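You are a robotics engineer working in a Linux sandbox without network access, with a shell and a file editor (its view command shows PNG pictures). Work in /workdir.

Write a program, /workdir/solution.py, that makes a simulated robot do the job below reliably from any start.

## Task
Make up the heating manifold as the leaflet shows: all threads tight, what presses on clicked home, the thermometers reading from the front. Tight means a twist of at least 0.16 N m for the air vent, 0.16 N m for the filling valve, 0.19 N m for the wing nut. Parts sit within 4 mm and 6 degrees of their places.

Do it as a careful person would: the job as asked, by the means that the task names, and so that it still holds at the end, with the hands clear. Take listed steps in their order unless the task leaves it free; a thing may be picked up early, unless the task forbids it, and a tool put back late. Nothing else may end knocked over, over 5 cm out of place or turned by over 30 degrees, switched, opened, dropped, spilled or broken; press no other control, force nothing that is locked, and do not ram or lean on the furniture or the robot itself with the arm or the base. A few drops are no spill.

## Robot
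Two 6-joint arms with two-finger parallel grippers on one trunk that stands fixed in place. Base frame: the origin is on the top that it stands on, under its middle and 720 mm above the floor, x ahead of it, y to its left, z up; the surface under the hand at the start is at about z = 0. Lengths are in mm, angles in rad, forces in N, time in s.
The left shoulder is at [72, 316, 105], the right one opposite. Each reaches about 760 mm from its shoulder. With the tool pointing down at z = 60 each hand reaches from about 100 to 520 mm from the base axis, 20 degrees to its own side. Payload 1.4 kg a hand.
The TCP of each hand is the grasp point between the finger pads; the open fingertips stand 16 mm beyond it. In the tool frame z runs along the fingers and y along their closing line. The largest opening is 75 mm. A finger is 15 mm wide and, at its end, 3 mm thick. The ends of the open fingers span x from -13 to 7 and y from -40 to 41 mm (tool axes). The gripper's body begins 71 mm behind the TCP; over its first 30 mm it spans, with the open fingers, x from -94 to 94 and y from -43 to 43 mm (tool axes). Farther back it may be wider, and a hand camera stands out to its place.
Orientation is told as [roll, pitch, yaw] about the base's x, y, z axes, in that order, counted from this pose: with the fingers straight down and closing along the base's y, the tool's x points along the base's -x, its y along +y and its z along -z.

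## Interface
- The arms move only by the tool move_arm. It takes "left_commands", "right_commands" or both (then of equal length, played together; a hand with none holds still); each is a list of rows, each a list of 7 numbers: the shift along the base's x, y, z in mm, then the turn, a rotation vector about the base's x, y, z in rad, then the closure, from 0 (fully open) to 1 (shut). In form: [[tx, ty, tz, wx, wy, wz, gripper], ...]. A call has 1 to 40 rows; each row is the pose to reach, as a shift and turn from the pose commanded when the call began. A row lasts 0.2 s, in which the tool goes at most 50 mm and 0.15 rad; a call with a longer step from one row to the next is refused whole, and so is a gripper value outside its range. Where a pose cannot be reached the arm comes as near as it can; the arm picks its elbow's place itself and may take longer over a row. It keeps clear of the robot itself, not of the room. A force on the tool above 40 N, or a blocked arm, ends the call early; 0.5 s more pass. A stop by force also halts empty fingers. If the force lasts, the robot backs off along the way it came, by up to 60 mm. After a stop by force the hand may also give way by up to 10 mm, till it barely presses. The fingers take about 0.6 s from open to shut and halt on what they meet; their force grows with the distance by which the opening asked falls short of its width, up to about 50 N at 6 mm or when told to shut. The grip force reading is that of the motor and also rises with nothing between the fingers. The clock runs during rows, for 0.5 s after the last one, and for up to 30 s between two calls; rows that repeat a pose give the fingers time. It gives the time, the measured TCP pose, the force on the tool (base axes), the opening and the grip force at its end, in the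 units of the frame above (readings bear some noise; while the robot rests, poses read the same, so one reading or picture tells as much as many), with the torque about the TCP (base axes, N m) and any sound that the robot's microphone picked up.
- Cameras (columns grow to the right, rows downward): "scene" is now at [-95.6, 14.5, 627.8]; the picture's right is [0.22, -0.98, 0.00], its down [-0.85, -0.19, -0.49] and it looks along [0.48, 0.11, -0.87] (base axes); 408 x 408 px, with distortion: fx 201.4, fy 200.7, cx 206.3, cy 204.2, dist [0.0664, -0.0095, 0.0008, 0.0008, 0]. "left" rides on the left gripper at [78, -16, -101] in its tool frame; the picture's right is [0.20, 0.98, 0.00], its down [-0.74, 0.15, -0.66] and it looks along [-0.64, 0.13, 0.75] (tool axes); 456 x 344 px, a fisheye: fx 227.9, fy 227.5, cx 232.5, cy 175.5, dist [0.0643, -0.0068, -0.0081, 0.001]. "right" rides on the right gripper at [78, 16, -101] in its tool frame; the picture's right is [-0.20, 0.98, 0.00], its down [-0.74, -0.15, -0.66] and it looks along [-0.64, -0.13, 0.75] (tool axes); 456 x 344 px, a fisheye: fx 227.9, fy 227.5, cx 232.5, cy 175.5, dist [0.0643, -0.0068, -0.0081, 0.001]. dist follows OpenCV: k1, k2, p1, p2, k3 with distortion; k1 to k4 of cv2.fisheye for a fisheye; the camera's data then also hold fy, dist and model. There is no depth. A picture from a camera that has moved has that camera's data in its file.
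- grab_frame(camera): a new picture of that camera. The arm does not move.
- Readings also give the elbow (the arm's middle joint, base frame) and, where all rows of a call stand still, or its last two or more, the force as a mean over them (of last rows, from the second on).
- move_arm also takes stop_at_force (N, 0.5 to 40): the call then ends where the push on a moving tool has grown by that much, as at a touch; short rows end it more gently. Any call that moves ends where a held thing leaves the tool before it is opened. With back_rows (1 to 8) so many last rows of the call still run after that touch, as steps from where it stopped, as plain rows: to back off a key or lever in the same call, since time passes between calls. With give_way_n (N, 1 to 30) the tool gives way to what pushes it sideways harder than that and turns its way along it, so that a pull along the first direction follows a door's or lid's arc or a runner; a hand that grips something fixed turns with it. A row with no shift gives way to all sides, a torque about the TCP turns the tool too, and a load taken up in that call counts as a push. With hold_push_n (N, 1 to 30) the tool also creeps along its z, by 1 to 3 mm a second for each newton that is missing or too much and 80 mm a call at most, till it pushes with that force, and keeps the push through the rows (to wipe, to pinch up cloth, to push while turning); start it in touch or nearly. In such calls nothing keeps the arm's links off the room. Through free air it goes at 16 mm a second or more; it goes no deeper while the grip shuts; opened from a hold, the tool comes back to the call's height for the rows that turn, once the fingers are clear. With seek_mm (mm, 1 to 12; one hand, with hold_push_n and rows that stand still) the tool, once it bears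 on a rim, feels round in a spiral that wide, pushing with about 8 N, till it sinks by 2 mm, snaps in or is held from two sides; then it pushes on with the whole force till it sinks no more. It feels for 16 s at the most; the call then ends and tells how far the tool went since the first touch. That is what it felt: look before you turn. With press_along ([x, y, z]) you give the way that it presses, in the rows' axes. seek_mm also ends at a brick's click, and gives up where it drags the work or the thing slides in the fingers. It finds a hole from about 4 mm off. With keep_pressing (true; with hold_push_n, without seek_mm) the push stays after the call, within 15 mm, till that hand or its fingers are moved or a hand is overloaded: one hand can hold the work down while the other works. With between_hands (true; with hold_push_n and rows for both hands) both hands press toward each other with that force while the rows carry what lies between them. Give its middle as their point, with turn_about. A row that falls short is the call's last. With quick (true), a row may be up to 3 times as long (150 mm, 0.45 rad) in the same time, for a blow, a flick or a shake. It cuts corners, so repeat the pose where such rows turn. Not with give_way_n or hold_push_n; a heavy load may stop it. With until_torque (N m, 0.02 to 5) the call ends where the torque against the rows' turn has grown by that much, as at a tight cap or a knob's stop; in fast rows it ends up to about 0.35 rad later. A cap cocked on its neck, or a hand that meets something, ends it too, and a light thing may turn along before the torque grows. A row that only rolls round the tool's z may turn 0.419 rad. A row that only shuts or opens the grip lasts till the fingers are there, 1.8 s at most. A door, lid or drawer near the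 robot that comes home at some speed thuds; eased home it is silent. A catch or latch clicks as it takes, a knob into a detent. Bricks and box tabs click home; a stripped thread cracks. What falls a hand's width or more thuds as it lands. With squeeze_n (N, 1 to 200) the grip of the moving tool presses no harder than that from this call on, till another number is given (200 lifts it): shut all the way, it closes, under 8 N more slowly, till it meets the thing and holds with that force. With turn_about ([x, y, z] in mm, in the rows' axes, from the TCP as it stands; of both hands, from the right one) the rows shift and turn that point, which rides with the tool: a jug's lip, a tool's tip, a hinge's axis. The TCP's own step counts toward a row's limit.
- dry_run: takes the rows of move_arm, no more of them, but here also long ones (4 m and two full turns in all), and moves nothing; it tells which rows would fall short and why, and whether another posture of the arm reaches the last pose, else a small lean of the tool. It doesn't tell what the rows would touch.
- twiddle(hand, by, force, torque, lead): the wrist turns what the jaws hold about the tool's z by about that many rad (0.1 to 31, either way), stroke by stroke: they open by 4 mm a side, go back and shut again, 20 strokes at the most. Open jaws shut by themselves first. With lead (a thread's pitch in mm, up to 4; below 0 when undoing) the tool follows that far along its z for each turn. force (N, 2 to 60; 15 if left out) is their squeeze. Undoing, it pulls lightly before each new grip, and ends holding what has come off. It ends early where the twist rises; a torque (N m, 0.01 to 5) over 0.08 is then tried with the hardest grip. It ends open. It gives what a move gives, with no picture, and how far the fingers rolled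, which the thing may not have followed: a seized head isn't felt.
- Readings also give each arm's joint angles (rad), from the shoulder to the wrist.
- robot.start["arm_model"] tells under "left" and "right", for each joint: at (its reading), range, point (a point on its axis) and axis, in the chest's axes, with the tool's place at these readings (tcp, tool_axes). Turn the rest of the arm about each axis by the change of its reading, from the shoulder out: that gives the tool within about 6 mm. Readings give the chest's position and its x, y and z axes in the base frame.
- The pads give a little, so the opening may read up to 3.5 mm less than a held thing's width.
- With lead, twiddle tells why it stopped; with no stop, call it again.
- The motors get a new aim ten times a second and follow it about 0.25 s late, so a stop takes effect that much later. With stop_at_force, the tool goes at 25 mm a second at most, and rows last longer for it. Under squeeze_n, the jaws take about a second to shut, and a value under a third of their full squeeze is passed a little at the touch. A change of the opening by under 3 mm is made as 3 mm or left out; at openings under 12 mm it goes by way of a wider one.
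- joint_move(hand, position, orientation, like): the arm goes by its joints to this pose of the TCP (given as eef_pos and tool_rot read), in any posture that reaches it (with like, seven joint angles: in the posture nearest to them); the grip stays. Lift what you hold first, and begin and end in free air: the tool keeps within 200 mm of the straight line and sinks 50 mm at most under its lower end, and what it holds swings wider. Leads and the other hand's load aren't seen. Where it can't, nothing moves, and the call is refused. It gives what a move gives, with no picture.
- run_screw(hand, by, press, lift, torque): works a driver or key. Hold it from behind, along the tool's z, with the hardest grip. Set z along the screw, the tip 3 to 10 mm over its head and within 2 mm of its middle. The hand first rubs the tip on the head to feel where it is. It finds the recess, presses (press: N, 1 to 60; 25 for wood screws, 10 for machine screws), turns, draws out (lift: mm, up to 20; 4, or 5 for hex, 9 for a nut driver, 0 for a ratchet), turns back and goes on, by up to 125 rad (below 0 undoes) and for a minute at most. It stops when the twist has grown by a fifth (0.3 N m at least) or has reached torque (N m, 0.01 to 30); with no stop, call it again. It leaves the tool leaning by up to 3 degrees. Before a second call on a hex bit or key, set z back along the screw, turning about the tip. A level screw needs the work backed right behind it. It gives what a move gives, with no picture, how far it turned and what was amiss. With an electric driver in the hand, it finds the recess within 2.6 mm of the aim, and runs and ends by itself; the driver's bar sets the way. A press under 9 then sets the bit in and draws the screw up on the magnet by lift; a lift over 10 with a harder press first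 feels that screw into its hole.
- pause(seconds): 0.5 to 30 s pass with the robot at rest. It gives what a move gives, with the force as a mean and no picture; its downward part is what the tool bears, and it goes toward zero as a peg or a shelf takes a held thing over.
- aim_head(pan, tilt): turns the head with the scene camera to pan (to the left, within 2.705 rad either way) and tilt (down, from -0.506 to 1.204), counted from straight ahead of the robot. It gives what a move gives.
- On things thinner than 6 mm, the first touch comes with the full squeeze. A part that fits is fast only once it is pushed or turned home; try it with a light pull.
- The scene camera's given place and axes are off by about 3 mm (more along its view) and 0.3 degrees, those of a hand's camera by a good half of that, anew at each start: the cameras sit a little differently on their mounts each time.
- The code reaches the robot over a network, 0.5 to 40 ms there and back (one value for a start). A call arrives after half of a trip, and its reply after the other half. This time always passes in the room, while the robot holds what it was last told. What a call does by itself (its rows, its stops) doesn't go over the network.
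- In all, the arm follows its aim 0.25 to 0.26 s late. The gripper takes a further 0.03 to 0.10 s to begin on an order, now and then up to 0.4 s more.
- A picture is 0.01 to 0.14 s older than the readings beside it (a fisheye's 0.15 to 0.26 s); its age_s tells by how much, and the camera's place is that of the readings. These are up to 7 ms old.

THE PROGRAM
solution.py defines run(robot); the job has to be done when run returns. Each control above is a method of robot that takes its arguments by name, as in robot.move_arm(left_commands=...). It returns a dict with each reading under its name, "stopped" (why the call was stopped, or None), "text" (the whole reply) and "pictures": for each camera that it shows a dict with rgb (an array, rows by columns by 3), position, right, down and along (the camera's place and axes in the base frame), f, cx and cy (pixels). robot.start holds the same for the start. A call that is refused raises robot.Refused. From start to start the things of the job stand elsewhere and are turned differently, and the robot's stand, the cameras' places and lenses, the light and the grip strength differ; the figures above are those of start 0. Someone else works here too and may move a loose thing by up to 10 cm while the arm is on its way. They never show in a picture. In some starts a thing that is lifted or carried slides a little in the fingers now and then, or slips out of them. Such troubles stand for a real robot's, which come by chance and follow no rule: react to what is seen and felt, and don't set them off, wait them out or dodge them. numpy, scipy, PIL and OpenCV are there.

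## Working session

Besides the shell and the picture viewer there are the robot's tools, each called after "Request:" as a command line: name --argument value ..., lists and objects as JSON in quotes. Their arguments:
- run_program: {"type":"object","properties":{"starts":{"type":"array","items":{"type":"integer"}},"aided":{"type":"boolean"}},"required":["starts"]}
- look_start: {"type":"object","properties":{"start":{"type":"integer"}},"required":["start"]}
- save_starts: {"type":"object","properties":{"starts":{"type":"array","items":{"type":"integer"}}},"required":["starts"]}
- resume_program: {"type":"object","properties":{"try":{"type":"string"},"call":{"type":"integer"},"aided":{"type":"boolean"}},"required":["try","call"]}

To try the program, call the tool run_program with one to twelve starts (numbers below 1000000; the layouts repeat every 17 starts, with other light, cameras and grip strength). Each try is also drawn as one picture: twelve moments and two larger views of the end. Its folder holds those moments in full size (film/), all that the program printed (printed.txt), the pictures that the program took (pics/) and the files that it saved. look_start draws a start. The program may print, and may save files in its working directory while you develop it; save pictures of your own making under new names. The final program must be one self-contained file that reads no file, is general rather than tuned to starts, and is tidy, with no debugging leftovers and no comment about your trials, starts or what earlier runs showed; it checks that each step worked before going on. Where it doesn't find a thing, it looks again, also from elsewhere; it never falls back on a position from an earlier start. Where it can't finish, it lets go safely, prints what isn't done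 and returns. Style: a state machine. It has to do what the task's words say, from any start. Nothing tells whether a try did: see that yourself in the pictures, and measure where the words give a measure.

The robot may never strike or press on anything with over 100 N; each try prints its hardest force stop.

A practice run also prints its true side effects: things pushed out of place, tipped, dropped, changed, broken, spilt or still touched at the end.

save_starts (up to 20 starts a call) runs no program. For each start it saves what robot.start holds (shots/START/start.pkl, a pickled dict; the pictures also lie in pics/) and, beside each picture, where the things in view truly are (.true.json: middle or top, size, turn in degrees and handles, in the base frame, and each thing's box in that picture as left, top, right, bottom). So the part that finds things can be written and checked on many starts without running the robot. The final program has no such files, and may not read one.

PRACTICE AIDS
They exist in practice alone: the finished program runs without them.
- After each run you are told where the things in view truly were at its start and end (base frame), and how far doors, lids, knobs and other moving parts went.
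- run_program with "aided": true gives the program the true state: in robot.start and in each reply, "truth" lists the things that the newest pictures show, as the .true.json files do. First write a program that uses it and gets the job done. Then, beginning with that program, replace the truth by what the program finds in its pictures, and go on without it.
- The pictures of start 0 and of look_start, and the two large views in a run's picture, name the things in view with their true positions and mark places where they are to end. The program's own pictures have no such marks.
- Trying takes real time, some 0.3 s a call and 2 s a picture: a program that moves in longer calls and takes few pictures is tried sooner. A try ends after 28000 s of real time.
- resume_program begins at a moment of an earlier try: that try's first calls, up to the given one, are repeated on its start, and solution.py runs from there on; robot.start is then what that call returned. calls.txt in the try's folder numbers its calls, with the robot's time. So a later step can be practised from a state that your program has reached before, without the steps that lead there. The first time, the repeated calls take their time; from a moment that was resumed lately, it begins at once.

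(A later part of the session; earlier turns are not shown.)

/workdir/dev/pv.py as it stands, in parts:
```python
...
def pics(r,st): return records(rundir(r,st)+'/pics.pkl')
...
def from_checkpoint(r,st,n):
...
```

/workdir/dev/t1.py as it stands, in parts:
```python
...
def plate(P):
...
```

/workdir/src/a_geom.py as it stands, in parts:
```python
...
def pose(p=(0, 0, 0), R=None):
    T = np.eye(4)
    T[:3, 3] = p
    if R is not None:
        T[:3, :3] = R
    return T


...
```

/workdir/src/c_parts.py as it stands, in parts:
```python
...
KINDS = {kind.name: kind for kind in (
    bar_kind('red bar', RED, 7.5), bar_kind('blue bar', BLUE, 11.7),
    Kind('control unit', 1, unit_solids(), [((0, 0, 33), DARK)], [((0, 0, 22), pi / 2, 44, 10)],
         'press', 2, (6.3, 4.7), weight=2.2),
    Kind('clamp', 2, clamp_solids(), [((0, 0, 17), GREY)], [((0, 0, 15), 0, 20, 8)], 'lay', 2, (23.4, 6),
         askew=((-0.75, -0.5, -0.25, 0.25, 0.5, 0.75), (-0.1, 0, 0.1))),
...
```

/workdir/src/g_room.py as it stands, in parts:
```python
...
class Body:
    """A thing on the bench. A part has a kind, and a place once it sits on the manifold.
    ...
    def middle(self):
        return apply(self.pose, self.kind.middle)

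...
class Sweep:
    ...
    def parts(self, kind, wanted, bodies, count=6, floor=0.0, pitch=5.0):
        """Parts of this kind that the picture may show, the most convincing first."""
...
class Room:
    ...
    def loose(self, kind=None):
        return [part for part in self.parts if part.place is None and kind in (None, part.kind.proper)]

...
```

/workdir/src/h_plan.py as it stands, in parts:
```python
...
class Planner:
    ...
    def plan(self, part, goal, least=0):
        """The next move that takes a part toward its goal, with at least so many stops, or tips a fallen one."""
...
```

View /workdir/runs/025_start115/film.png

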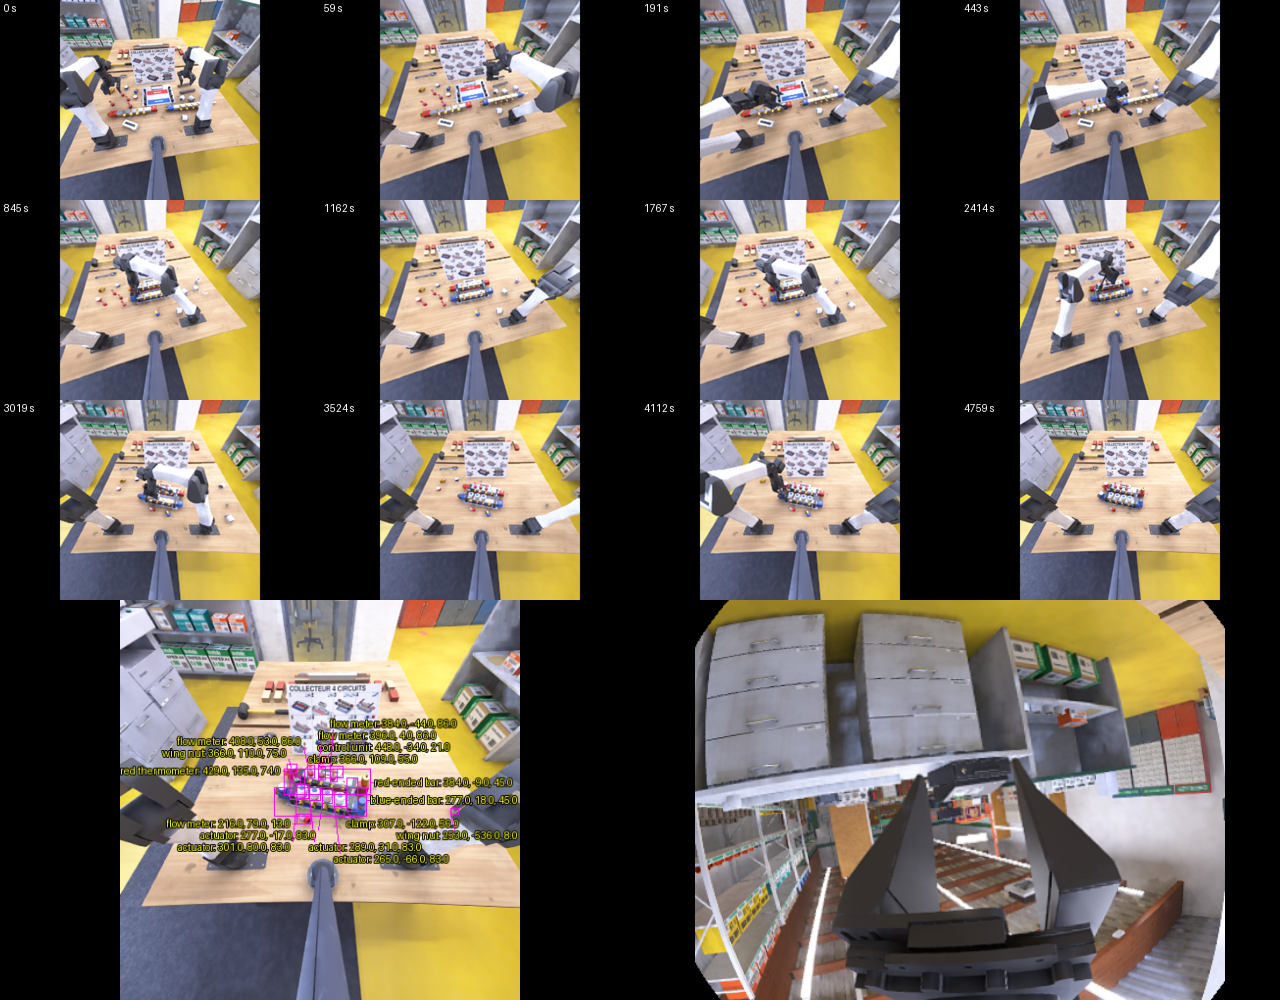

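```bash
cd /workdir; ls runs/025_start130/pics | grep png | sort -n | sed -n 58,160p | sed 's/.png//' | tr '\n' ' '; echo; awk '$2>470 && $2<900 {printf "%s:%d:%s ", $1,$2,substr($4,1,4)}' runs/025_start130/calls.txt | cut -c1-5000; echo; cat dev/sheet.py; ls runs/025_start115/pics | grep png | sort -n | sed 's/.png//' | awk '{split($0,a,"_"); if(a[2]!=p) printf "\n%s: ", a[2]; printf "%s ", a[1]; p=a[2]}' | cut -c1-260 | tail -22
```

```text
248_right 252_right 259_left 263_left 267_left 271_left 275_left 280_left 284_left 288_left 292_left 298_right 303_right 308_right 310_right 315_right 319_right 325_right 329_right 331_right 335_right 341_right 346_right 353_left 356_left 361_left 365_left 371_left 384_right 386_right 394_right 400_right 406_right 412_left 414_left 419_left 424_left 429_left 433_left 437_left 439_left 445_left 450_left 456_left 460_left 464_left 468_left 472_left 476_left 481_left 485_left 489_left 493_left 497_left 501_left 505_left 509_left 514_left 518_left 522_left 526_left 530_left 534_left 538_left 542_left 549_right 551_right 557_right 562_right 564_right 572_right 575_right 581_right 583_right 588_right 592_right 594_right 602_right 605_right 609_right 612_right 617_right 621_right 623_right 630_right 633_right 637_right 639_right 644_right 649_right 651_right 660_right 663_right 675_right 677_right 683_right 688_right 695_right 699_right 701_right 706_right 711_right 713_right 
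247:470:join 248:470:grab 249:471:dry_ 250:475:move 251:476:join 252:476:grab 253:476:dry_ 254:479:move 255:479:join 256:480:grab 257:480:dry_ 258:483:move 259:484:join 260:484:grab 261:484:dry_ 262:488:move 263:488:dry_ 264:491:move 265:492:join 266:492:grab 267:493:dry_ 268:498:move 269:498:join 270:498:grab 271:500:dry_ 272:505:move 273:508:move 274:509:join 275:509:grab 276:512:move 277:512:grab 278:514:move 279:515:move 280:517:move 281:519:move 282:519:grab 283:519:dry_ 284:522:move 285:523:join 286:523:grab 287:525:move 288:527:move 289:529:move 290:531:move 291:531:grab 292:532:dry_ 293:538:move 294:539:join 295:539:grab 296:541:move 297:541:grab 298:543:move 299:545:move 300:547:move 301:547:grab 302:547:dry_ 303:556:move 304:561:move 305:561:join 306:562:grab 307:564:move 308:566:move 309:567:move 310:569:move 311:569:grab 312:571:dry_ 313:575:move 314:575:dry_ 315:581:move 316:582:move 317:583:join 318:583:grab 319:587:move 320:587:grab 321:589:move 322:590:move 323:592:move 324:594:move 325:594:grab 326:594:dry_ 327:600:move 328:601:join 329:601:grab 330:603:move 331:605:move 332:607:move 333:609:move 334:611:move 335:611:grab 336:612:dry_ 337:612:dry_ 338:612:dry_ 339:613:dry_ 340:613:dry_ 341:613:dry_ 342:618:move 343:619:move 344:619:dry_ 345:624:move 346:625:join 347:625:grab 348:629:move 349:629:grab 350:630:move 351:632:move 352:634:move 353:635:move 354:637:move 355:638:move 356:640:move 357:640:grab 358:641:dry_ 359:650:move 360:654:move 361:655:join 362:655:grab 363:657:move 364:659:move 365:661:move 366:662:move 367:664:move 368:664:grab 369:665:dry_ 370:671:move 371:671:dry_ 372:676:move 373:677:join 374:677:grab 375:680:move 376:680:grab 377:682:move 378:684:move 379:685:move 380:688:move 381:688:grab 382:688:dry_ 383:694:move 384:695:join 385:695:grab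 386:697:move 387:699:move 388:701:move 389:703:move 390:703:grab 391:703:dry_ 392:708:move 393:709:join 394:709:grab 395:710:dry_ 396:716:move 397:717:join 398:717:grab 399:720:move 400:720:grab 401:722:move 402:723:move 403:725:move 404:726:move 405:728:move 406:728:grab 407:729:dry_ 408:737:move 409:738:join 410:738:grab 411:740:move 412:742:move 413:743:move 414:745:move 415:747:move 416:747:grab 417:747:dry_ 418:751:move 419:751:join 420:752:grab 421:753:dry_ 422:755:move 423:756:join 424:756:grab 425:759:dry_ 426:761:move 427:762:join 428:762:grab 429:765:dry_ 430:767:move 431:768:join 432:768:grab 433:770:dry_ 434:774:move 435:775:join 436:775:grab 437:777:dry_ 438:780:move 439:781:join 440:781:grab 441:783:dry_ 442:786:move 443:786:join 444:786:grab 445:788:dry_ 446:791:move 447:792:join 448:792:grab 449:794:dry_ 450:797:move 451:798:join 452:798:grab 453:800:dry_ 454:802:move 455:803:join 456:803:grab 457:805:dry_ 458:806:move 459:807:join 460:807:grab 461:809:dry_ 462:810:move 463:811:join 464:811:grab 465:813:dry_ 466:815:move 467:815:join 468:815:grab 469:817:dry_ 470:820:move 471:820:join 472:820:grab 473:822:dry_ 474:825:move 475:826:join 476:826:grab 477:828:dry_ 478:830:move 479:831:join 480:831:grab 481:833:dry_ 482:835:move 483:836:join 484:836:grab 485:838:dry_ 486:840:move 487:841:join 488:841:grab 489:843:dry_ 490:845:move 491:845:join 492:845:grab 493:848:dry_ 494:849:move 495:850:join 496:850:grab 497:852:dry_ 498:854:move 499:855:join 500:855:grab 501:857:dry_ 502:860:move 503:860:dry_ 504:865:move 505:866:join 506:866:grab 507:869:move 508:869:grab 509:871:move 510:872:move 511:874:move 512:876:move 513:878:move 514:878:grab 515:879:dry_ 516:885:move 517:887:move 518:888:join 519:888:grab 520:890:move 521:890:grab 522:892:move 523:894:move 524:895:move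 525:897:move 526:899:move 

import sys,glob,os,cv2,numpy as np
run=sys.argv[1];a,b=int(sys.argv[2]),int(sys.argv[3]);cam=os.environ.get('CAM','')
fs=sorted(glob.glob(f'/workdir/runs/{run}/pics/*{cam}.png'),key=lambda f:int(os.path.basename(f).split('_')[0]))
fs=[f for f in fs if a<=int(os.path.basename(f).split('_')[0])<=b][::int(os.environ.get('K',1))]
S=float(os.environ.get('S',0.8));C=int(os.environ.get('C',5));ims=[]
for f in fs:
    im=cv2.resize(cv2.imread(f),(int(456*S),int(344*S)),interpolation=cv2.INTER_AREA if S<1 else cv2.INTER_CUBIC)
    cv2.putText(im,os.path.basename(f)[:-4],(3,14),0,0.5,(0,0,255),1);ims.append(im)
while len(ims)%C: ims.append(ims[0]*0)
cv2.imwrite('/workdir/v/'+os.environ.get('O','a')+'.png',np.vstack([np.hstack(ims[i:i+C]) for i in range(0,len(ims),C)]));print(len(fs))
left: 2775 2779 2783 2787 2792 2796 2800 2804 2808 
right: 2814 2818 
left: 2824 2829 2833 2837 2841 2845 2849 2853 2857 2861 2865 2869 2874 2878 
right: 2884 2888 2892 2896 2900 2904 2908 2912 2916 
left: 2922 2927 
right: 2933 2937 
left: 2943 2947 
right: 2953 
left: 2959 2963 2967 2971 2975 2979 2983 2987 2991 
right: 2997 3001 3006 3010 3015 3019 3023 3027 3031 
left: 3037 3041 
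right: 3047 3051 
left: 3070 3074 3078 3082 3086 3090 3094 3098 3102 3106 3110 3114 3118 3122 3126 3130 3134 3138 3142 3146 3150 3154 3158 3162 3166 3170 3175 3179 3183 3187 3192 3196 3200 
right: 3206 3210 3214 3218 3222 3226 3230 3234 3238 
left: 3244 3248 
right: 3254 3258 
left: 3264 3268 3272 3276 3280 3284 3288 3292 3297 3301 3305 3309 
right: 3315 3345 3347 3354 3360 3366 3380 3382 3389 3394 3396 3401 3409 3412 
left: 3418 3420 3425 3429 3431 3435 3442 3445 3449 3451 3457 3461 3464 3469 3477 3480 3489 3491 3495 3500 3506 
right: 3512 3514 3519 3524 3526 3535 3551 3574 3598 3620 3644 3647 
left: 3662 3664 3668 3673 3679 3701 3703 3708 3713 3720 
right: 3731 3733 3741 3746 3748 3752 3768 3791 3814 3836 3859 3870 3873 
```

```bash
cd /workdir; cat src/j_hands.py; sed -n 1,400p src/f_arm.py
```

```text
# ------------------------------------------------------------------------------------- handling parts

PAD = np.array([0.0, 0.0, 8.0])
GRASP_SLACK = np.array([1.8, 1.8, 2, 0.06, 0.06, 0.05])
WIDE_SPANS, NARROW_SPANS = (14, 9, 6, 4, 2.5, 2), (6, 4, 2.5, 2)
NEARBY, ASTRAY = 35, 140


def dial_upright(part, picture, T):
    """The pose T of a part; that of a thermometer is turned to suit its dial, if the picture shows that clearly."""
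    if not part.kind.dial:
        return T
    turned, clarity = dial_heading(picture, T)
    log('   dial', clarity, 'turn', difference(turned, T)[5])
    return turned if clarity > (0.3 if length(difference(turned, T)) < 0.12 else 0.45) else T


class Handling(Bench):
    """Taking parts up and setting them down, guided by the hand's camera."""

    def remeasure(self, part, picture, spans, reaches=(), proof=0.3):
        """Fits a part anew, in any of its forms, where it is thought to lie or within one of these reaches of that.

        A find elsewhere must have the quality proof. Says whether the part is there, or may be, being hidden.
        """
        kind, bodies = part.kind, self.room.bodies(part)
        others = picture.hand + in_camera(picture, bodies)

        def quality(found):
            return found.fit.support * colour_share(picture, found.kind, found.fit.pose, others)[0] * (found.fit.count > 14)

        def within(reach):
            return lambda p: np.linalg.norm((p - part.middle)[:, :2], axis=1) < reach

        def credit(found):
            return (quality(found) + 0.2 * math.log1p(found.fit.count) - 0.03 * self.room.afloat(found)
                    + 0.08 * (found.kind is kind))

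        def fitted(form, T):
            return Sweep(picture, None).measure(form, T, others, spans)

        hidden = colour_share(picture, kind, inverse(picture.pose) @ part.pose, others)[1] < 0.45
        fits = [fitted(kind, part.pose @ turn) for turn in kind.mix_ups[:1 if hidden else None]]
        best = first = max(fits, key=lambda f: quality(f) * (1.25 if f is fits[0] and kind is not kind.proper else 1))
        forms = kind.forms if (part.upset or kind.round) and self.room.afloat(part) < 15 else [kind]
        doubtful = 1.0 if part.upset else 0.7 if len(forms) + len(kind.rests) > 2 else 0.3
        for reach in reaches:
            if quality(best) < (doubtful if reach == NEARBY else 0.3) and not hidden:
                sweep, floor = Sweep(picture, bodies), self.room.floor(part.middle)
                here = shift(*part.middle[:2], floor) @ spin(EZ, heading(part.pose[:3, 0]))
                rivals = [max([best if form is best.kind else fitted(form, here)]
                              + sweep.parts(form, within(reach), bodies, 3, floor, 2 + reach / 50),
                              key=lambda f: quality(f) * math.sqrt(f.fit.count) * (1.15 if f is first else 1)) for form in forms]
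                best = max((f for f in rivals if f.kind is best.kind or quality(f) > 0.55), key=credit)
                log('   forms', [(f.kind.name, round(quality(f), 2), round(self.room.afloat(f), 1)) for f in rivals]) if len(forms) > 1 else 0  # dev
        log('   remeasure', kind.name, 'q', quality(best), 'first', quality(first), 'hidden', hidden, 'n', best.fit.count, 'moved', difference(best.pose, part.pose))
        if quality(best) < (0.3 if best is first else proof):
            return hidden
        kind = part.kind = best.kind
        part.shape, part.picture, part.merit = kind.shape, None, max(part.merit, quality(best))
        flipped = len(kind.turns) > 1 and best.rest is kind.rests[0] and best.pose[:3, 0] @ part.pose[:3, 0] < 0
        part.pose = dial_upright(part, picture, best.pose @ spin(EZ, pi * flipped))
        if not kind.round and part.rest is not kind.rests[0]:
            level = part.settled(part.middle + EZ)
            part.pose = shift(*(part.middle - apply(level, kind.middle))) @ level
        return True

    def locate(self, part, picture):
        """Measures a part and its loose neighbours in a picture from close by; says whether it may be there."""
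        for other in self.room.loose():
            if other is not part and length(other.middle - part.middle) < 180:
                self.remeasure(other, picture, WIDE_SPANS[1:], [ASTRAY] * int(other.merit > CONVINCING), 0.5)
        return self.remeasure(part, picture, WIDE_SPANS, (NEARBY, ASTRAY) if part.place is None else ())

    def forget(self, part, near):
        """Gives up a part that is not where it was thought to be; it is to be sought near this point."""
        self.room.parts.remove(part)
        self.trail = near
        if part.place is not None:
            part.place.part, part.place = None, None

    def lose(self, arm):
        """Looks below the hand for the load that has slipped out of it."""
        part, arm.load = arm.load, None
        arm.back_off(25, part.kind.widths[0] + 22)
        self.find_again(arm, part, arm.tool()[:3, 3])

    def find_again(self, arm, part, near):
        """Looks how a part has come to lie that has left the fingers near this point."""
        self.forget(part, near * (1, 1, 0))
        self.take_in(arm.look(), [part.kind.proper])
        log('   LOST', part.kind.name, self.trail, [(p.kind.name, p.middle.round(), round(p.merit, 2)) for p in self.room.loose(part.kind.proper)])

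    def take_hold(self, move):
        """Closes the fingers on the move's part. If its looks keep changing with the view, it is taken as planned."""
        arm, part, kind = move.arm, move.part, move.part.kind
        grasps, width = kind.grasps[kind.family == kind.family[move.number]], kind.widths[move.number]
        expected, planned = part.pose, part.pose @ kind.grasps[move.number]

        def nearest_grasp():
            grip = min(grasps, key=lambda G: length((part.pose @ G - planned)[:3, :3]))
            if kind.round or part.rest is kind.rests[0]:
                return grip
            tips = apply(part.pose @ grip, hand_balls(arm.hand, round(width))[:, :3])[:, 2].min() - self.room.floor(part.middle)
            return grip @ shift(z=np.clip(tips + 1.2, 0, 5.5))

        def surprising(limit):
            return length(difference(part.pose @ nearest_grasp(), planned) / np.repeat([16, 0.3], 3)) > limit

        self.hover(arm, planned, HOVER, move.opening)
        certain = part.place.threaded if part.place else kind.joint == 'lay' and self.room.afloat(part) > 15
        if not (self.locate(part, arm.look()) or self.room.doubted(part) or certain):
            self.room.phantoms.append(part)
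            self.forget(part, part.middle)
            raise Trouble(f'the {kind.name} is not where it was')
        if part.kind is not kind:
            raise Trouble(f'what was taken for the {kind.name} is the {part.kind.name}')
        if surprising(1):
            part.surprises, step = part.surprises + 1, (part.middle - apply(expected, kind.middle)) * (1, 1, 0)
            if part.surprises % 4 or length(step) > 8:
                raise Trouble(f'the {kind.name} lies otherwise than thought')
            part.pose = shift(*step) @ expected
        planned = part.pose @ nearest_grasp()
        arm.approach(planned, PAD, GRASP_SLACK, 7)
        self.remeasure(part, arm.look(), NARROW_SPANS)
        if surprising(2):
            part.failures.append((arm.hand, planned))
            arm.rise(HOVER)
            raise Trouble(f'the {kind.name} lies otherwise than it seemed from above')
        grip = nearest_grasp()
        goal = part.pose @ grip
        arm.steer(goal, PAD, GRASP_SLACK)
        above = arm.lower(apply(goal, PAD)[2], PAD)
        off = difference(inverse(arm.tool()) @ goal, np.eye(4))
        if above > 6:
            log('  blocked', kind.name, 'above', above, 'F', arm.push)
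            part.failures.append((arm.hand, goal))
            self.planner.barred.append((arm, arm.joints(goal)))
            arm.rise(HOVER - min(above, 25))
            raise Trouble(f'the hand does not get down to the {kind.name}')
        arm.grip(0)
        log('  grip', kind.name, 'above', above, 'off', off, 'width', arm.width, 'of', width, 'loose', kind.loose[move.number], 'F', arm.push)
        if not (4 if kind.loose[move.number] else width - 6) < arm.width < width + 4:
            part.failures.append((arm.hand, goal))
            empty = arm.width < 4
            arm.grip(move.opening)
            arm.rise(HOVER)
            if empty and part.merit < 0.35 or len(part.failures) > 3:
                self.room.phantoms.append(part)
                self.forget(part, part.middle)
            raise Trouble(f'the fingers did not close on the {kind.name} as they should')
        gripped = kind.gripped[move.number]
        grip = grip if gripped == move.number else kind.grasps[gripped]
        arm.firm = not kind.loose[gripped] and arm.width > kind.widths[gripped] - 6
        arm.load, arm.held = part, shift(off[0], 0, off[2]) @ spin(EY, off[4]) @ inverse(grip)
        part.pose, part.picture, part.views, part.surprises = arm.tool() @ arm.held, None, [], 0

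    def measure_hold(self, arm, picture, doubting=False, askew=False):
        """Measures how a firmly held load sits in the fingers; unless it is on its seat, it may have slid far.

        One that was taken askew may not have turned all the way to the fingers.
        """
        if arm.width < 3:
            raise Slipped(f'the {arm.load.kind.name} has slipped out of the fingers')
        if not arm.firm:
            return
        kind, to_camera = arm.load.kind, inverse(arm.mount)
        others = picture.hand + in_camera(picture, self.room.bodies())

        def fitted(T, give, spans):
            lever = apply(to_camera, PAD) - T[:3, 3]
            spread = [5, 4, 5, 0.2, 0.15, 0.04] if askew else [give, 0.5, give, 0.012, give / 35, 0.012]
            prior = information(spread, to_camera[:3, :3], lever)
            twist = np.r_[0, 0, 0, T[:3, 2]] * 0.1 * (kind.joint == 'screw' and not kind.round)
            return fit_edges(picture, kind.shape, T, np.linalg.inv(np.linalg.inv(prior) + np.outer(twist, twist)), others, spans=spans)

        fit = first = fitted(to_camera @ arm.held, 1.5, WIDE_SPANS if askew else (10, 7, 4, 2.5, 2))
        if doubting or fit.support < 0.65 and arm.load.place is None:
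            slides = [shift(x, 0, z) @ shift(*PAD) @ spin(EY, turn) @ shift(*-PAD)
                      for turn in (0, -0.3, 0.3) for x in (0, -8, 8) for z in (-6, 0, 7, 14)]
            fits = sorted((fitted(to_camera @ slide @ arm.held, 6, (14, 9, 5)) for slide in slides), key=lambda f: -f.count)
            fits = [fit] + [fitted(f.pose, 3, (7, 4, 2.5, 2)) for f in fits[:6]]
            fit = max(fits, key=lambda f: f.count * (1.5 - 0.3 * doubting if f is first else 1) * (f.support > 0.62 or f is first))
        log('   hold', kind.name, 'sup', fit.support, 'first', first.support, 'n', fit.count, 'moved', difference(arm.mount @ fit.pose, arm.held), 'w', arm.width)
        if fit.support > 0.42:
            arm.held = arm.mount @ inverse(picture.pose) @ dial_upright(arm.load, picture, picture.pose @ fit.pose)

    def carry(self, arm, targets, final, height):
        """Takes the load to this height over the best of the targets, and gives the number of that."""
        for _ in range(4):
            k, _ = self.planner.placing(arm, arm.load, targets, inverse(arm.held), arm.width, final, 60)
            if k is None:
                break
            try:
                self.hover(arm, targets[k] @ inverse(arm.held), height)
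                return k
            except NoWay:
                continue
        raise NoWay(f'there is no room to set the {arm.load.kind.name} down')

    @staticmethod
    def let_go(arm, T):
        """Opens the fingers on a part that rests at T, and leaves it."""
        arm.load.pose, arm.load = T, None
        arm.grip(arm.width + 16)
        arm.rise(HOVER)

    def let_down(self, arm):
        """Empties the hand where it is: a load that is in the air is first lowered onto whatever is below it."""
        if arm.load is not None and arm.load.place is None:
            arm.anchor()
            path = column(arm, arm.tool(), np.arange(0, -300, -6))
            free = (self.room.clearance(arm, path, arm.width, load=load_points(arm), tips=3.0) > 0) & (leeway(path) > 0)
            arm.follow(path[:np.cumprod(free).sum()], step=14.0)
        if arm.load is not None or arm.adrift:
            arm.load = None
            arm.back_off(HOVER, arm.width + 16)

    @staticmethod
    def landed(arm, poses):
        """These poses of the load, lowered till it meets the bench, or till the hand all but does."""
        balls = hand_balls(arm.hand, round(arm.width + 12))
        heights = apply(poses @ inverse(arm.held), balls[:, :3])[..., 2] - balls[:, 3]
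        lowest = np.minimum(apply(poses, arm.load.shape.corners)[..., 2].min(1), heights[:, balls[:, 2] > -2].min(1) + 1)
        lowest -= np.clip(lowest + 4 - heights[:, balls[:, 3] > 0].min(1), 0, 5)
        return np.array([shift(z=-z) @ T for z, T in zip(lowest, poses)])

    def lay_down(self, arm, stops):
        """Sets the load down on the bench in one of these poses, or near one."""
        part, random = arm.load, self.planner.random
        slack = np.array([4, 4, 2, 0.03, 0.03, min(0.1, 8 / part.kind.size.max())])
        stops = self.landed(arm, stops)
        try:
            k = self.carry(arm, stops, False, 30)
        except NoWay:
            steps = random.uniform(-1, 1, (60, 6)) * (12, 12, 0, 0, 0, 0.15)
            stops = np.array([nudged(stops[random.integers(len(stops))], step) for step in steps])
            stops = stops[self.planner.margins(part, stops) > 4]
            k = self.carry(arm, stops, False, 30)
        part.stays.append(stops[k])
        self.measure_hold(arm, arm.look())
        stop, point = self.landed(arm, stops[k:k + 1])[0], apply(arm.held, part.kind.middle)
        goal = stop @ inverse(arm.held)
        arm.approach(goal, point, slack, 8)
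        miss = arm.steer(goal, point, slack)
        above = arm.lower(apply(goal, point)[2] - 2, point)
        log('  set down', part.kind.name, 'miss', miss, 'above', above, 'F', arm.push, 'lean', angle_between(stop[:3, 2], EZ))
        part.pose, part.failures = arm.tool() @ arm.held, []
        self.let_go(arm, part.settled(part.middle + EZ))
        if part.kind is part.kind.proper:
            self.locate(part, arm.look())
        else:
            self.find_again(arm, part, apply(stop, part.kind.middle))


# ---------------------------------------------------------------------------------------------- an arm

STIFFNESS = np.array([80e3, 80e3, 80e3, 10e3, 10e3, 10e3])
FLEX = np.array([1.0, 1.2, 2.5, 5.0, 5.0, 5.0]) * 1e-6
FRICTION = np.array([0.005, 0.008, 0.019, 0.0215, 0.0185, 0.0145])
SCATTER = np.array([0.0013, 0.008, 0.008, 0.003, 0.0022, 0.0025])
PLAY = np.array([0.0025, 0.0015, 0.001, 0.001, 0.001, 0.0015])
SCRUB_PUSH = 4.5
USUAL_ERROR = np.r_[np.zeros(6), 0, 0, -4, 0, -0.018, 0, 0.005, 0.008, 0.008]
< truncated lines 267-381 >
...          dense += list(piece[1:])
        T = forward(self.hand, np.array(dense))
        steps = np.array([difference(A, T[0]) for A in T])
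        for before, step in zip(steps, steps[1:]):
            if length(step[3:] - before[3:]) > pi:
                step[3:] -= 2 * pi * unit(step[3:])
        return [[*map(float, step), 1 - opening / OPEN] for step in steps[1:]], dense[1:]

    def send(self, aims, opening=None, rest=0, step=44.0, **options):
        """Leads the motors' aim through the given joint angles, then lets rest rows pass."""
        self.opening = self.opening if opening is None else float(np.clip(opening, 0, OPEN))
        aims = [np.clip(q, LOWEST + 0.004, HIGHEST - 0.004) for q in aims]
        aims += aims[-1:] * rest
        while aims:
            rows, aims = self.rows(aims, self.opening, step)
            count = next((k for k, row in enumerate(rows) if k == 40 or length(row[3:6]) > 2.9), len(rows))
            self.note(self.robot.move_arm(**{self.hand + '_commands': rows[:count]}, **options), aims[:count])
            if self.reply['stopped'] or 'short' in self.reply['text']:
                self.aim, self.adrift = self.q, True
                why = self.reply['stopped'] or 'it fell short'
                barred = any(word in self.reply['text'] for word in ('short', 'body', 'forearm'))
                sort = Slipped if 'left the tool' in why else Barred if barred else Trouble
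                raise sort(f'the {self.hand} arm was stopped ({why})')
            self.aim, aims = aims[count - 1], aims[count:]

    def would_pass(self, path):
        """Whether the robot's own guard lets the arm follow this path."""
        rows = self.rows(path, self.opening, 70.0)[0]
        rows = rows[::-1][::math.ceil(len(rows) / 40)][::-1]
        try:
            return 'short' not in self.robot.dry_run(**{self.hand + '_commands': rows})['text']
        except self.robot.Refused:
            return False

    def would_reach(self, q, opening):
        """Whether the robot's own guard allows this posture at all."""
        row = [*map(float, difference(forward(self.hand, q), forward(self.hand, self.aim))), 1 - opening / OPEN]
        try:
            return 'no clear posture' not in self.robot.dry_run(**{self.hand + '_commands': [row]})['text']
        except self.robot.Refused:
            return True

    def anchor(self):
        """Sets the motors' aim outright: move_arm only shifts it, and after a stop or a long way it is uncertain."""
        aim = np.clip(self.aim_for(self.q, 0) if self.adrift else self.aim, LOWEST + 0.01, HIGHEST - 0.01)
        T, self.adrift = forward(self.hand, aim), False
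        try:
            self.note(self.robot.joint_move(hand=self.hand, position=T[:3, 3].tolist(), orientation=roll_pitch_yaw(T),
                                            like=np.insert(aim, 2, 0).tolist()))
            self.aim = aim
        except self.robot.Refused as refusal:
            say('trouble:', refusal)

    def back_off(self, height, opening):
        """After a stop: eases off, sets the fingers and goes straight up."""
        self.anchor()
        self.grip(opening)
        self.rise(height)

    def torques(self, q, force, point, torque=(0, 0, 0)):
        """The joints' torques (N mm) with which the tool exerts a force at this point of its own, and a torque."""
        lever = forward(self.hand, q)[:3, :3] @ point
        return jacobian(self.hand, q).T @ np.r_[force, np.cross(lever, force) + torque]

    def lead(self, q, force, point, torque=(0, 0, 0)):
        """How far the aim must run ahead of q for the tool to exert them without moving."""
        return self.torques(q, force, point, torque) * (1 / STIFFNESS + FLEX)

    def bearing(self, q):
        """The joints' torques that carry the load."""
        if self.load is None:
            return np.zeros(6)
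        return self.torques(q, self.load.kind.weight * EZ, apply(self.held, self.load.kind.middle))

    def friction(self, q):
        """How far each joint lags behind its aim; at the shoulder this grows with the weight that it bears."""
        weight = abs(sin(q[1]) + 0.6 * sin(q[1] + q[2] - CRANK) + 0.2 * sin(q[1:4].sum()))
        return FRICTION + np.eye(6)[1] * 0.016 * weight

    def aim_for(self, q, way):
        """The aim that brings the joints to q when they move this way (-1, 0 or 1 each)."""
        band = self.friction(q)
        return q + self.bearing(q) / STIFFNESS + way * band - 0.2 * (band - FRICTION)

    def follow(self, path, opening=None, rest=3, step=44.0, exact=False, halt=0):
        """Moves along a path of postures, each joint's aim running ahead by its lag.

        exact takes that lag up before each leg, and halt is the number of rows for which it waits at each corner.
        """
        aims, last, way = [], self.q, np.zeros(6)
        for q in path:
            q = q + FLEX * self.bearing(q)
            before, way = way, np.where(np.abs(q - last) > 0.004, np.sign(q - last), 0)
            aims += aims[-1:] * halt + [self.aim_for(last, 0.8 * way)] * int(exact and (way != before).any())
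            aims.append(self.aim_for(q, way))
            last = q
        self.send(aims, opening, rest, step)

    def jog(self, steps, extra=0.0):
        """A small move of some joints, while the others stay at rest in the middle of their friction."""
        start, way = self.q, np.sign(steps)
        count = int(np.abs(steps).max() / 0.012) + 2
        self.send([self.aim_for(start + t * steps, way * min(1.0, 0.75 + t)) + t * way * extra
                   for t in np.linspace(0, 1, count)], rest=3)

    def raised(self, q, heights):
        """The postures with the TCP at these heights above that of q; far out, only shoulder and wrist move."""
        start, postures = forward(self.hand, q)[:3, 3], np.tile(q, (len(heights), 1))
        outward = (start - arm_base(self.hand)) * (1, 1, 0)
        if length(outward) < 190:
            return backward(self.hand, np.array([shift(z=h) @ forward(self.hand, q) for h in heights]))
        outward = unit(outward)
        for _ in range(4):
            T, centres = forward(self.hand, postures, True)
            miss = start + np.outer(heights, EZ) - T[:, :3, 3]
            shoulder, knuckle = (T[:, :3, 3] - centres[:, k] for k in (0, 2))
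            postures[:, 1] -= miss[:, 2] / np.maximum(shoulder @ outward, 90)
            miss = start - forward(self.hand, postures)[:, :3, 3]
            postures[:, 3] -= miss @ outward / np.maximum(-knuckle[:, 2], 150)
            postures[:, 3] = np.minimum(postures[:, 3], max(q[3], HIGHEST[3] - 0.04))
        return postures

    def correction(self, goal, point, slack):
        """Joint steps that bring the tool to goal, and the miss that remains if only the shoulder moves.

        point is the tool's point that matters most, slack what may be missed there (3 shifts, 3 turns). The shoulder
        is always free, as it makes the last way down; other joints move only where that is worth their scatter.
        """
        lowered, offset = self.slackened(), shift(*point)
        for _ in range(3):
            lowered[1] += (goal @ offset - self.tool(lowered) @ offset)[2, 3] / self.sink(lowered, point)
        T = self.tool(lowered)
        J = self.rates(lowered, point)
        miss = difference(goal @ offset, T @ offset)
        A, b, best = J / slack[:, None], miss / slack, (np.inf, None)
        for mask in itertools.product((0, 1), (1,), (0, 1), (0, 1), (0, 1), (0, 1)):
            steps = np.linalg.solve((A.T @ A) * np.outer(mask, mask) + np.eye(6) * 50, (A.T @ b) * mask)
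            noise = (np.delete(A, 2, 0) * SCATTER * mask)[:, [0, 2, 3, 4, 5]]
            cost = length(b - A @ steps) ** 2 + (noise ** 2).sum() + 0.15 * sum(mask)
            best = min(best, (cost, steps), key=lambda pair: pair[0])
        return best[1] + lowered - self.slackened(), miss

    def rates(self, q, point):
        """The shift of a point of the tool and the tool's turn for a unit step of each joint."""
        J = jacobian(self.hand, q)
        J[:3] += np.cross(J[3:].T, forward(self.hand, q)[:3, :3] @ point).T
        return J

    def sink(self, q, point):
        """How far a point of the tool moves up for a unit step of the shoulder."""
        T, centres = forward(self.hand, q, True)
        return -max(float((apply(T, point) - centres[0]) @ unit(centres[0] - arm_base(self.hand))), 60.0)

    def approach(self, goal, point, slack, above, opening=None):
        """From over goal, comes straight down till the tool is this far above it."""
        q, height = self.slackened() + self.correction(goal, point, slack)[0], (self.tool() - goal)[2, 3]
        self.follow(self.raised(q, np.linspace(height, above, int(abs(height - above) / 15) + 2)), opening, step=14.0, exact=True)

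    def rise(self, height, opening=None):
        heights = np.linspace(0, height, int(height / 12) + 2)[1:]
        self.follow(self.raised(self.slackened(), heights), opening, step=16.0, exact=True)

    def steer(self, goal, point, slack, tries=6):
        """Trims the posture until lowering the shoulder alone leads to goal. Gives the miss that remains."""
        extra = np.zeros(6)
        for _ in range(tries):
            steps, miss = self.correction(goal, point, slack)
            steps[1], start = 0, self.q
            if not steps.any() or length(miss / slack) < 1:
                return miss
            below = (goal - self.tool(self.slackened() + steps))[2] @ (*point, 1)
            steps[1] = (below > -1) * (below + 3) / self.sink(self.q, point)
            self.jog(steps + PLAY * (np.sign(steps) - self.sense) * (steps != 0), extra)
            stuck = (steps != 0) & ((self.q - start) * np.sign(steps) < 0.4 * np.abs(steps))
            extra = np.where(stuck, extra + 0.18 * FRICTION, extra / 2)
        return self.correction(goal, point, slack)[1]

    def lower(self, height, point, within=1.5):
        """Lowers a point of the tool to this height with the shoulder alone; gives how far above it stays."""
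        for attempt in range(3):
            above = apply(self.tool(), point)[2] - height
            if above < within or attempt == 2:
                return above
            self.jog(np.eye(6)[1] * above / -self.sink(self.q, point), 0.005 * attempt)

    def scrub(self, point, radius, turn, first):
        """Rubs the load to and fro on the rim that it rests on, with the wrist; says whether it has sunk in.

        The strokes form a star of this radius that begins at the heading first; turn is a wiggle about the upright.
        """
        centre, drag, top = self.q, 1.2, None
        J = self.rates(centre, point)
        wrist = np.vstack([np.zeros((3, 3)), np.linalg.pinv(J[[0, 1, 5], 3:] * [[1], [1], [100]], 0.02) * (1, 1, 100)])
        for k in range(11):
            reach = (radius + 0.45 * drag + 0.5) * (k > 0)
            azimuth = first + (k - 1) * 0.8 * pi + (k > 5) * 0.2 * pi
            start, goal = self.q, centre + wrist @ (reach * cos(azimuth), reach * sin(azimuth), turn * (k % 3 - 1))
            goal[:3] = start[:3]
            stroke, way = (J[:3] @ (goal - start)) * (1, 1, 0), np.tanh((goal - start) / 0.003) + np.eye(6)[1]
            force = drag * unit(stroke) * (k > 0) - SCRUB_PUSH * EZ
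            lead = self.torques(start, force, point) / STIFFNESS
            self.send([self.aim_for(start + t * (goal - start), way) + lead for t in (0.25, 0.5, 0.75, 1)], rest=1)
            height, short = apply(self.tool(), point)[2], (J[:3] @ (goal - self.q)) @ unit(stroke)
            log('     scrub', k, 'at', (J[:3] @ (self.q - centre)), 'short', short, 'drag', drag, 'F', self.push)
            top = height if top is None else top
            if height < top - 3:
                break
            drag = float(np.clip(drag + 0.17 * short * (k > 0), 0.3, 7))
        self.send([self.aim_for(np.r_[self.q[:3], centre[3:]], np.eye(6)[1])], rest=2)
        return height < top - 3

    def bear_down(self, point, most):
        """Pushes the load straight down, harder and harder till it is heard to snap home, and eases off again."""
        q = self.q
        for force in np.arange(8, most + 4, 3):
            self.send([self.aim_for(q, 0) + self.lead(q, -force * EZ, point)], rest=3)
            log('     press', force, 'F', self.push, 'z', apply(self.tool(), point)[2], self.heard)
            if self.snapped() or self.push > most:
                break
        q = self.q - FLEX * self.torques(self.q, -force * EZ, point)
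        self.send([self.aim_for(q, 0) + self.lead(q, -f * EZ, point) for f in np.linspace(force, 0, 5)], rest=2)

    def snapped(self):
        return 'snap' in self.heard or 'click' in self.heard

    def grip(self, opening):
        self.send([self.aim_for(self.q, 0)], opening, rest=3)

    def look(self):
        """A picture from the hand's camera, with the camera's true pose and the hand's own shape."""
        picture = Picture(self.robot.grab_frame(camera=self.hand)['pictures'][self.hand])
        self.q = refined(self.hand, self.q, picture.pose @ inverse(self.told_mount), 0.001)
        picture.arm, picture.q, picture.opening = self, self.slackened(), self.width
        picture.update()
        return picture

    def find_mount(self, pictures):
        """Measures where the camera really sits on the hand, from how it sees the fingers."""
        steps = []
        for picture in pictures:
            shape, T = picture.hand[0]
            fit = fit_edges(picture, shape, T, information([2.5] * 3 + [0.003] * 3), ground=ANY, spans=(12, 8, 5, 3, 2))
            if fit.support > 0.7:
                steps.append(difference(inverse(fit.pose), self.mount))
        if steps:
            self.mount = nudged(self.mount, np.median(steps, 0))


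class Calibration:
    """Fits the errors of both arms' readings to what their cameras have seen.

    sightings are (picture, Fit) of the plate. landmarks are parts at rest, each with the height of its middle and a
    list of (picture, ray); the rays must meet at that height. The arms share all errors but the joints' offsets.
    """

    def __init__(self, arms):
        self.arms, self.sightings, self.landmarks = arms, [], []
        self.usual, self.spread = (np.r_[v[:6], v] for v in (USUAL_ERROR, ERROR_SPREAD))
        self.errors = self.usual.copy()

    def share(self, arm, errors):
        first = 6 * self.arms.index(arm)
        return np.r_[errors[first:first + 6], errors[12:]]

    def solve(self, plate):
        steps = self.spread * 1e-3
        for _ in range(3):
            @functools.lru_cache(None)
            def cameras(view):
                return np.array([view.arm.tool(view.q, self.share(view.arm, self.errors + step))
                                 for step in (0, *np.diag(steps))]) @ view.arm.mount

            terms = []
            for view, fit in self.sightings:
                seen = inverse(cameras(view)) @ plate
```

```bash
cd /workdir; ls runs/025_start115/pics | grep png | sort -n | sed 's/.png//' | awk '{split($0,a,"_"); if(a[2]!=p) printf "\n%s: ", a[2]; printf "%s ", a[1]; p=a[2]}' | awk '$2>1300 && $2<2500' | cut -c1-420; awk '$2>2380 && $2<2450 {printf "%s:%d:%s ", $1,$2,substr($4,1,4)}' runs/025_start115/calls.txt; echo; ls runs/025_start115/film
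cat > dev/t170.py <<'E'
from pv import *
import time
b=from_checkpoint(23,96,280);room=b.room
print([(p.kind.name,p.middle.round().tolist()[:2]) for p in room.loose()])
k=KINDS['control unit'];pl=b.places[0];print(pl.label,room.plate.pose[:3,3])
if not room.loose(k):
    rec=[r for r in pics(23,96) if any(n=='control unit' for n,*_ in r['state']['parts'])][8]
    T=next(T for n,T,*_ in rec['state']['parts'] if n=='control unit');room.parts.append(Body(k.shape,T,k,0.9))
part=room.loose(k)[0];print(part.middle)
t=time.time();m=b.planner.plan(part,pl.pose(room.plate));print('plan',m and m.cost,time.time()-t)
for o in room.loose():
    if o is part: continue
    room.parts.remove(o);t=time.time();m=b.planner.plan(part,pl.pose(room.plate));room.parts.append(o)
    print(o.kind.name,o.middle.round(),m and (round(float(m.cost),1),m.stops[0][:2,3].round()),round(time.time()-t,1))
E
cd dev && timeout 200 python3 t170.py 2>&1 | tail -26 | cut -c1-700
```

```text
left: 1467 1469 1474 1480 1496 1510 1535 1561 1588 1614 1641 1667 1692 1718 1737 1740 1744 1746 1750 1754 1756 1765 1773 1776 1780 1782 1786 1791 1793 1800 1802 1805 1813 1816 1820 1822 1827 1832 1834 1840 1843 1849 1857 1861 1865 1867 1871 1875 1884 
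right: 1890 1900 1902 1908 1914 1919 
left: 1932 1951 1971 1990 2009 2020 2039 2058 2077 2096 2115 2134 2153 2172 2191 2211 2222 
right: 2287 2289 2297 2357 2359 2424 2426 2431 2435 2441 2456 2458 2464 2469 
scene: 2476 
right: 2481 2483 2487 2494 2497 2531 2562 2564 2570 2575 2581 2594 2596 2602 2607 2609 2617 2625 2628 2632 2634 2639 2643 2648 2668 2670 2676 2681 2687 2691 2693 2698 2703 2705 2710 2716 2719 2723 2727 2731 2736 2740 2744 2748 2752 2756 2760 2764 2769 
1774:2380:move 1775:2383:move 1776:2385:move 1777:2386:move 1778:2386:grab 1779:2389:move 1780:2391:move 1781:2391:grab 1782:2393:move 1783:2394:move 1784:2395:move 1785:2397:move 1786:2399:move 1787:2399:grab 1788:2403:move 1789:2405:move 1790:2406:move 1791:2407:move 1792:2409:move 1793:2410:move 1794:2412:move 1795:2412:grab 1796:2414:move 1797:2416:move 1798:2416:grab 1799:2418:dry_ 1800:2423:move 1801:2424:join 1802:2424:grab 1803:2427:move 1804:2428:grab 1805:2430:move 1806:2431:move 1807:2433:move 1808:2433:grab 1809:2433:dry_ 1810:2438:move 1811:2438:join 1812:2438:grab 1813:2442:move 1814:2444:move 1815:2446:move 1816:2448:move 
00_0s.png
01_59s.png
02_191s.png
03_443s.png
04_845s.png
05_1162s.png
06_1767s.png
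07_2414s.png
08_3019s.png
09_3524s.png
10_4112s.png
11_4759s.png
[('red bar', [205.0, 63.0]), ('blue bar', [253.0, -358.0]), ('control unit', [573.0, 179.0]), ('clamp', [518.0, -399.0]), ('clamp', [398.0, -613.0]), ('actuator', [265.0, -627.0]), ('actuator', [133.0, -214.0]), ('actuator', [705.0, -435.0]), ('actuator', [356.0, -441.0]), ('red thermometer', [329.0, 250.0]), ('blue thermometer', [502.0, 145.0]), ('air vent', [483.0, 257.0]), ('filling valve', [282.0, 306.0]), ('flow meter', [378.0, 172.0]), ('flow meter', [347.0, 101.0]), ('flow meter', [417.0, 283.0]), ('flow meter', [129.0, 100.0]), ('wing nut', [694.0, -529.0]), ('wing nut', [242.0, -644.0])]
control unit [ 400.172 -145.724    0.   ]
[572.89  178.927  16.5  ]
plan None 0.09213471412658691
red bar [205.  63.  27.] (5.6, array([255., 150.])) 0.1
blue bar [ 253. -358.   26.] (8.7, array([ 230., -200.])) 0.1
clamp [ 518. -399.    9.] None 0.1
clamp [ 398. -613.    9.] None 0.1
actuator [ 265. -627.   20.] None 0.1
actuator [ 133. -214.   20.] None 0.1
actuator [ 705. -435.   20.] None 0.1
actuator [ 356. -441.   23.] None 0.1
red thermometer [329. 250.  16.] (7.5, array([305., 200.])) 0.1
blue thermometer [502. 145.  16.] (12.1, array([455., 150.])) 0.1
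air vent [483. 257.  15.] (19.3, array([455., 225.])) 0.2
filling valve [282. 306.  16.] (24.3, array([255., 325.])) 0.1
flow meter [378. 172.  29.] (8.7, array([405., 175.])) 0.2
flow meter [347. 101.  30.] (7.7, array([305., 150.])) 0.1
flow meter [417. 283.  13.] (19.3, array([405., 300.])) 0.2
flow meter [129. 100.  30.] (7.8, array([130., 100.])) 0.1
wing nut [ 694. -529.    9.] None 0.1
wing nut [ 242. -644.    9.] None 0.1
```

```bash
cd /workdir; S=0.7 C=5 python3 dev/sheet.py 025_start115 1857 2100; awk '$1>=1846 && $1<1960 {printf "%s:%d:%s ", $1,$2,substr($4,1,4)}' runs/025_start115/calls.txt; echo; python3 - <<'E'
import json
for n,h in [(1871,'left'),(1875,'left'),(1884,'left'),(1890,'right'),(1900,'right'),(1908,'right'),(1914,'right'),(1919,'right'),(1932,'left'),(1951,'left'),(1971,'left'),(2211,'left')]:
    d=json.load(open(f'/workdir/runs/025_start115/pics/{n}_{h}.json'));print(n,h,[round(x) for x in d['position']],[round(x,2) for x in d['along']],d.get('t'))
E
grep -n "def find_manifold" -A28 src/k_join.py; grep -n "^class .*Trouble\|^class Trouble" -A2 src/*.py | grep -v '^--' | grep -v -- '-$'
```

```text
23
1846:2493:move 1847:2495:move 1848:2495:dry_ 1849:2498:move 1850:2499:join 1851:2499:grab 1852:2501:move 1853:2503:move 1854:2504:move 1855:2506:move 1856:2506:grab 1857:2507:dry_ 1858:2507:dry_ 1859:2507:dry_ 1860:2507:dry_ 1861:2507:dry_ 1862:2507:dry_ 1863:2508:dry_ 1864:2513:move 1865:2515:move 1866:2515:dry_ 1867:2520:move 1868:2521:join 1869:2521:grab 1870:2524:move 1871:2524:join 1872:2526:move 1873:2528:move 1874:2529:dry_ 1875:2529:dry_ 1876:2529:dry_ 1877:2529:dry_ 1878:2529:dry_ 1879:2529:dry_ 1880:2529:dry_ 1881:2529:dry_ 1882:2529:dry_ 1883:2529:dry_ 1884:2529:dry_ 1885:2529:dry_ 1886:2531:move 1887:2531:join 1888:2531:grab 1889:2534:move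 1890:2535:join 1891:2536:move 1892:2538:move 1893:2539:dry_ 1894:2539:dry_ 1895:2539:dry_ 1896:2539:dry_ 1897:2539:dry_ 1898:2539:dry_ 1899:2539:dry_ 1900:2539:dry_ 1901:2539:dry_ 1902:2539:dry_ 1903:2539:dry_ 1904:2539:dry_ 1905:2541:move 1906:2542:join 1907:2542:grab 1908:2544:move 1909:2545:join 1910:2546:move 1911:2548:move 1912:2549:dry_ 1913:2549:dry_ 1914:2549:dry_ 1915:2549:dry_ 1916:2549:dry_ 1917:2549:dry_ 1918:2549:dry_ 1919:2549:dry_ 1920:2549:dry_ 1921:2549:dry_ 1922:2550:dry_ 1923:2550:dry_ 1924:2551:move 1925:2552:join 1926:2552:grab 1927:2555:move 1928:2556:join 1929:2557:move 1930:2559:move 1931:2560:dry_ 1932:2560:dry_ 1933:2560:dry_ 1934:2560:dry_ 1935:2560:dry_ 1936:2560:dry_ 1937:2560:dry_ 1938:2560:dry_ 1939:2560:dry_ 1940:2560:dry_ 1941:2560:dry_ 1942:2561:dry_ 1943:2562:move 1944:2563:join 1945:2563:grab 1946:2566:move 1947:2567:join 1948:2568:move 1949:2570:move 1950:2571:dry_ 1951:2571:dry_ 1952:2571:dry_ 1953:2571:dry_ 1954:2573:move 1955:2573:join 1956:2573:grab 1957:2576:move 1958:2577:join 1959:2578:move 
1871 left [287, 377, 165] [0.61, -0.24, -0.76] None
1875 left [146, 120, 149] [0.67, 0.1, -0.74] None
1884 left [147, 118, 145] [0.62, 0.15, -0.77] None
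1890 right [115, -25, 268] [0.81, 0.2, -0.55] None
1900 right [338, -83, 177] [-0.37, 0.42, -0.83] None
1908 right [337, -88, 144] [-0.44, 0.38, -0.81] None
1914 right [255, 25, 165] [-0.37, 0.45, -0.81] None
1919 right [256, 21, 178] [-0.36, 0.48, -0.8] None
1932 left [217, 68, 195] [0.0, 0.1, -0.99] None
1951 left [216, 65, 198] [-0.01, 0.1, -0.99] None
1971 left [215, 65, 199] [-0.02, 0.1, -1.0] None
2211 left [218, 66, 199] [-0.03, 0.09, -1.0] None
37:    def find_manifold(self):
38-        """Looks with the head's camera whether the plate has been moved."""
39-        for arm in self.arms:
40-            self.park(arm)
41-        covered = any(part.kind.name == 'blue bar' for part in self.room.mounted())
42-        key = (-BAR_X, 140, BAR_Z + BLOCK_TOP) if covered else (-BAR_X, 60, PLATE_TOP)
43-        found = self.find_fixture(self.head_sweep(0.0, []), self.manifold(), key, BLUE, [15, 15, 2, 0.005, 0.005, 0.1],
44-                                  (5, 3, 2, 1.5), 0.55)
45-        if found is not None and length(difference(found.pose, self.room.plate.pose) / np.repeat([8, 0.04], 3)) > 1:
46-            self.shift_manifold(found.pose)
47-
48-    def sight_place(self, picture, place):
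49-        """Where the picture shows this place, in the frame of the arm's readings; None if it can't be made out."""
50-        room, arm = self.room, picture.arm
51-        hand = picture.hand + ([] if arm.load is None else [(arm.load.shape, inverse(arm.mount) @ arm.held)])
52-        others = hand + in_camera(picture, [body for body in room.bodies(room.plate) if body.place is None])
53-        T = inverse(picture.pose) @ room.plate.pose
54-        starts = [T] + [T @ shift(*step) for step in np.vstack([np.eye(3), -np.eye(3)]) * 7]
55-        prior = information([5] * 3 + [0.015] * 3, lever=-T[:3, 3])
56-        fit = fit_widely(picture, self.manifold(), starts, prior, others, WIDE_SPANS, T, 0.7)
57-        off = difference(picture.pose @ fit.pose, room.plate.pose)
58-        log('   manifold sup', fit.support, 'n', fit.count, 'off', off)
59-        if fit.support < 0.45 or fit.count < 60:
60-            return None
61-        if fit.support > 0.6 and fit.count > 150 and (length(off[:2]) > 6 or abs(off[5]) > 0.025):
62-            self.shift_manifold(picture.pose @ fit.pose)
63-        if place.base is None:
64-            return picture.pose @ fit.pose @ place.local
65-        bar = place.base.part
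src/f_arm.py:15:class Trouble(Exception):
src/f_arm.py-16-    """A step didn't go as planned; the state machine decides how to go on."""
src/f_arm.py:19:class NoWay(Trouble):
src/f_arm.py-20-    """A place can't be come at; the arm is still in free air."""
src/f_arm.py:23:class Slipped(Trouble):
src/f_arm.py-24-    """The load has left the fingers."""
src/f_arm.py:27:class Barred(Trouble):
src/f_arm.py-28-    """The robot's own guard, or something in the way of the arm itself, has kept it from going on."""
src/f_arm.py:31:class Unseen(Trouble):
src/f_arm.py-32-    """The manifold is not where it was thought to be."""
```

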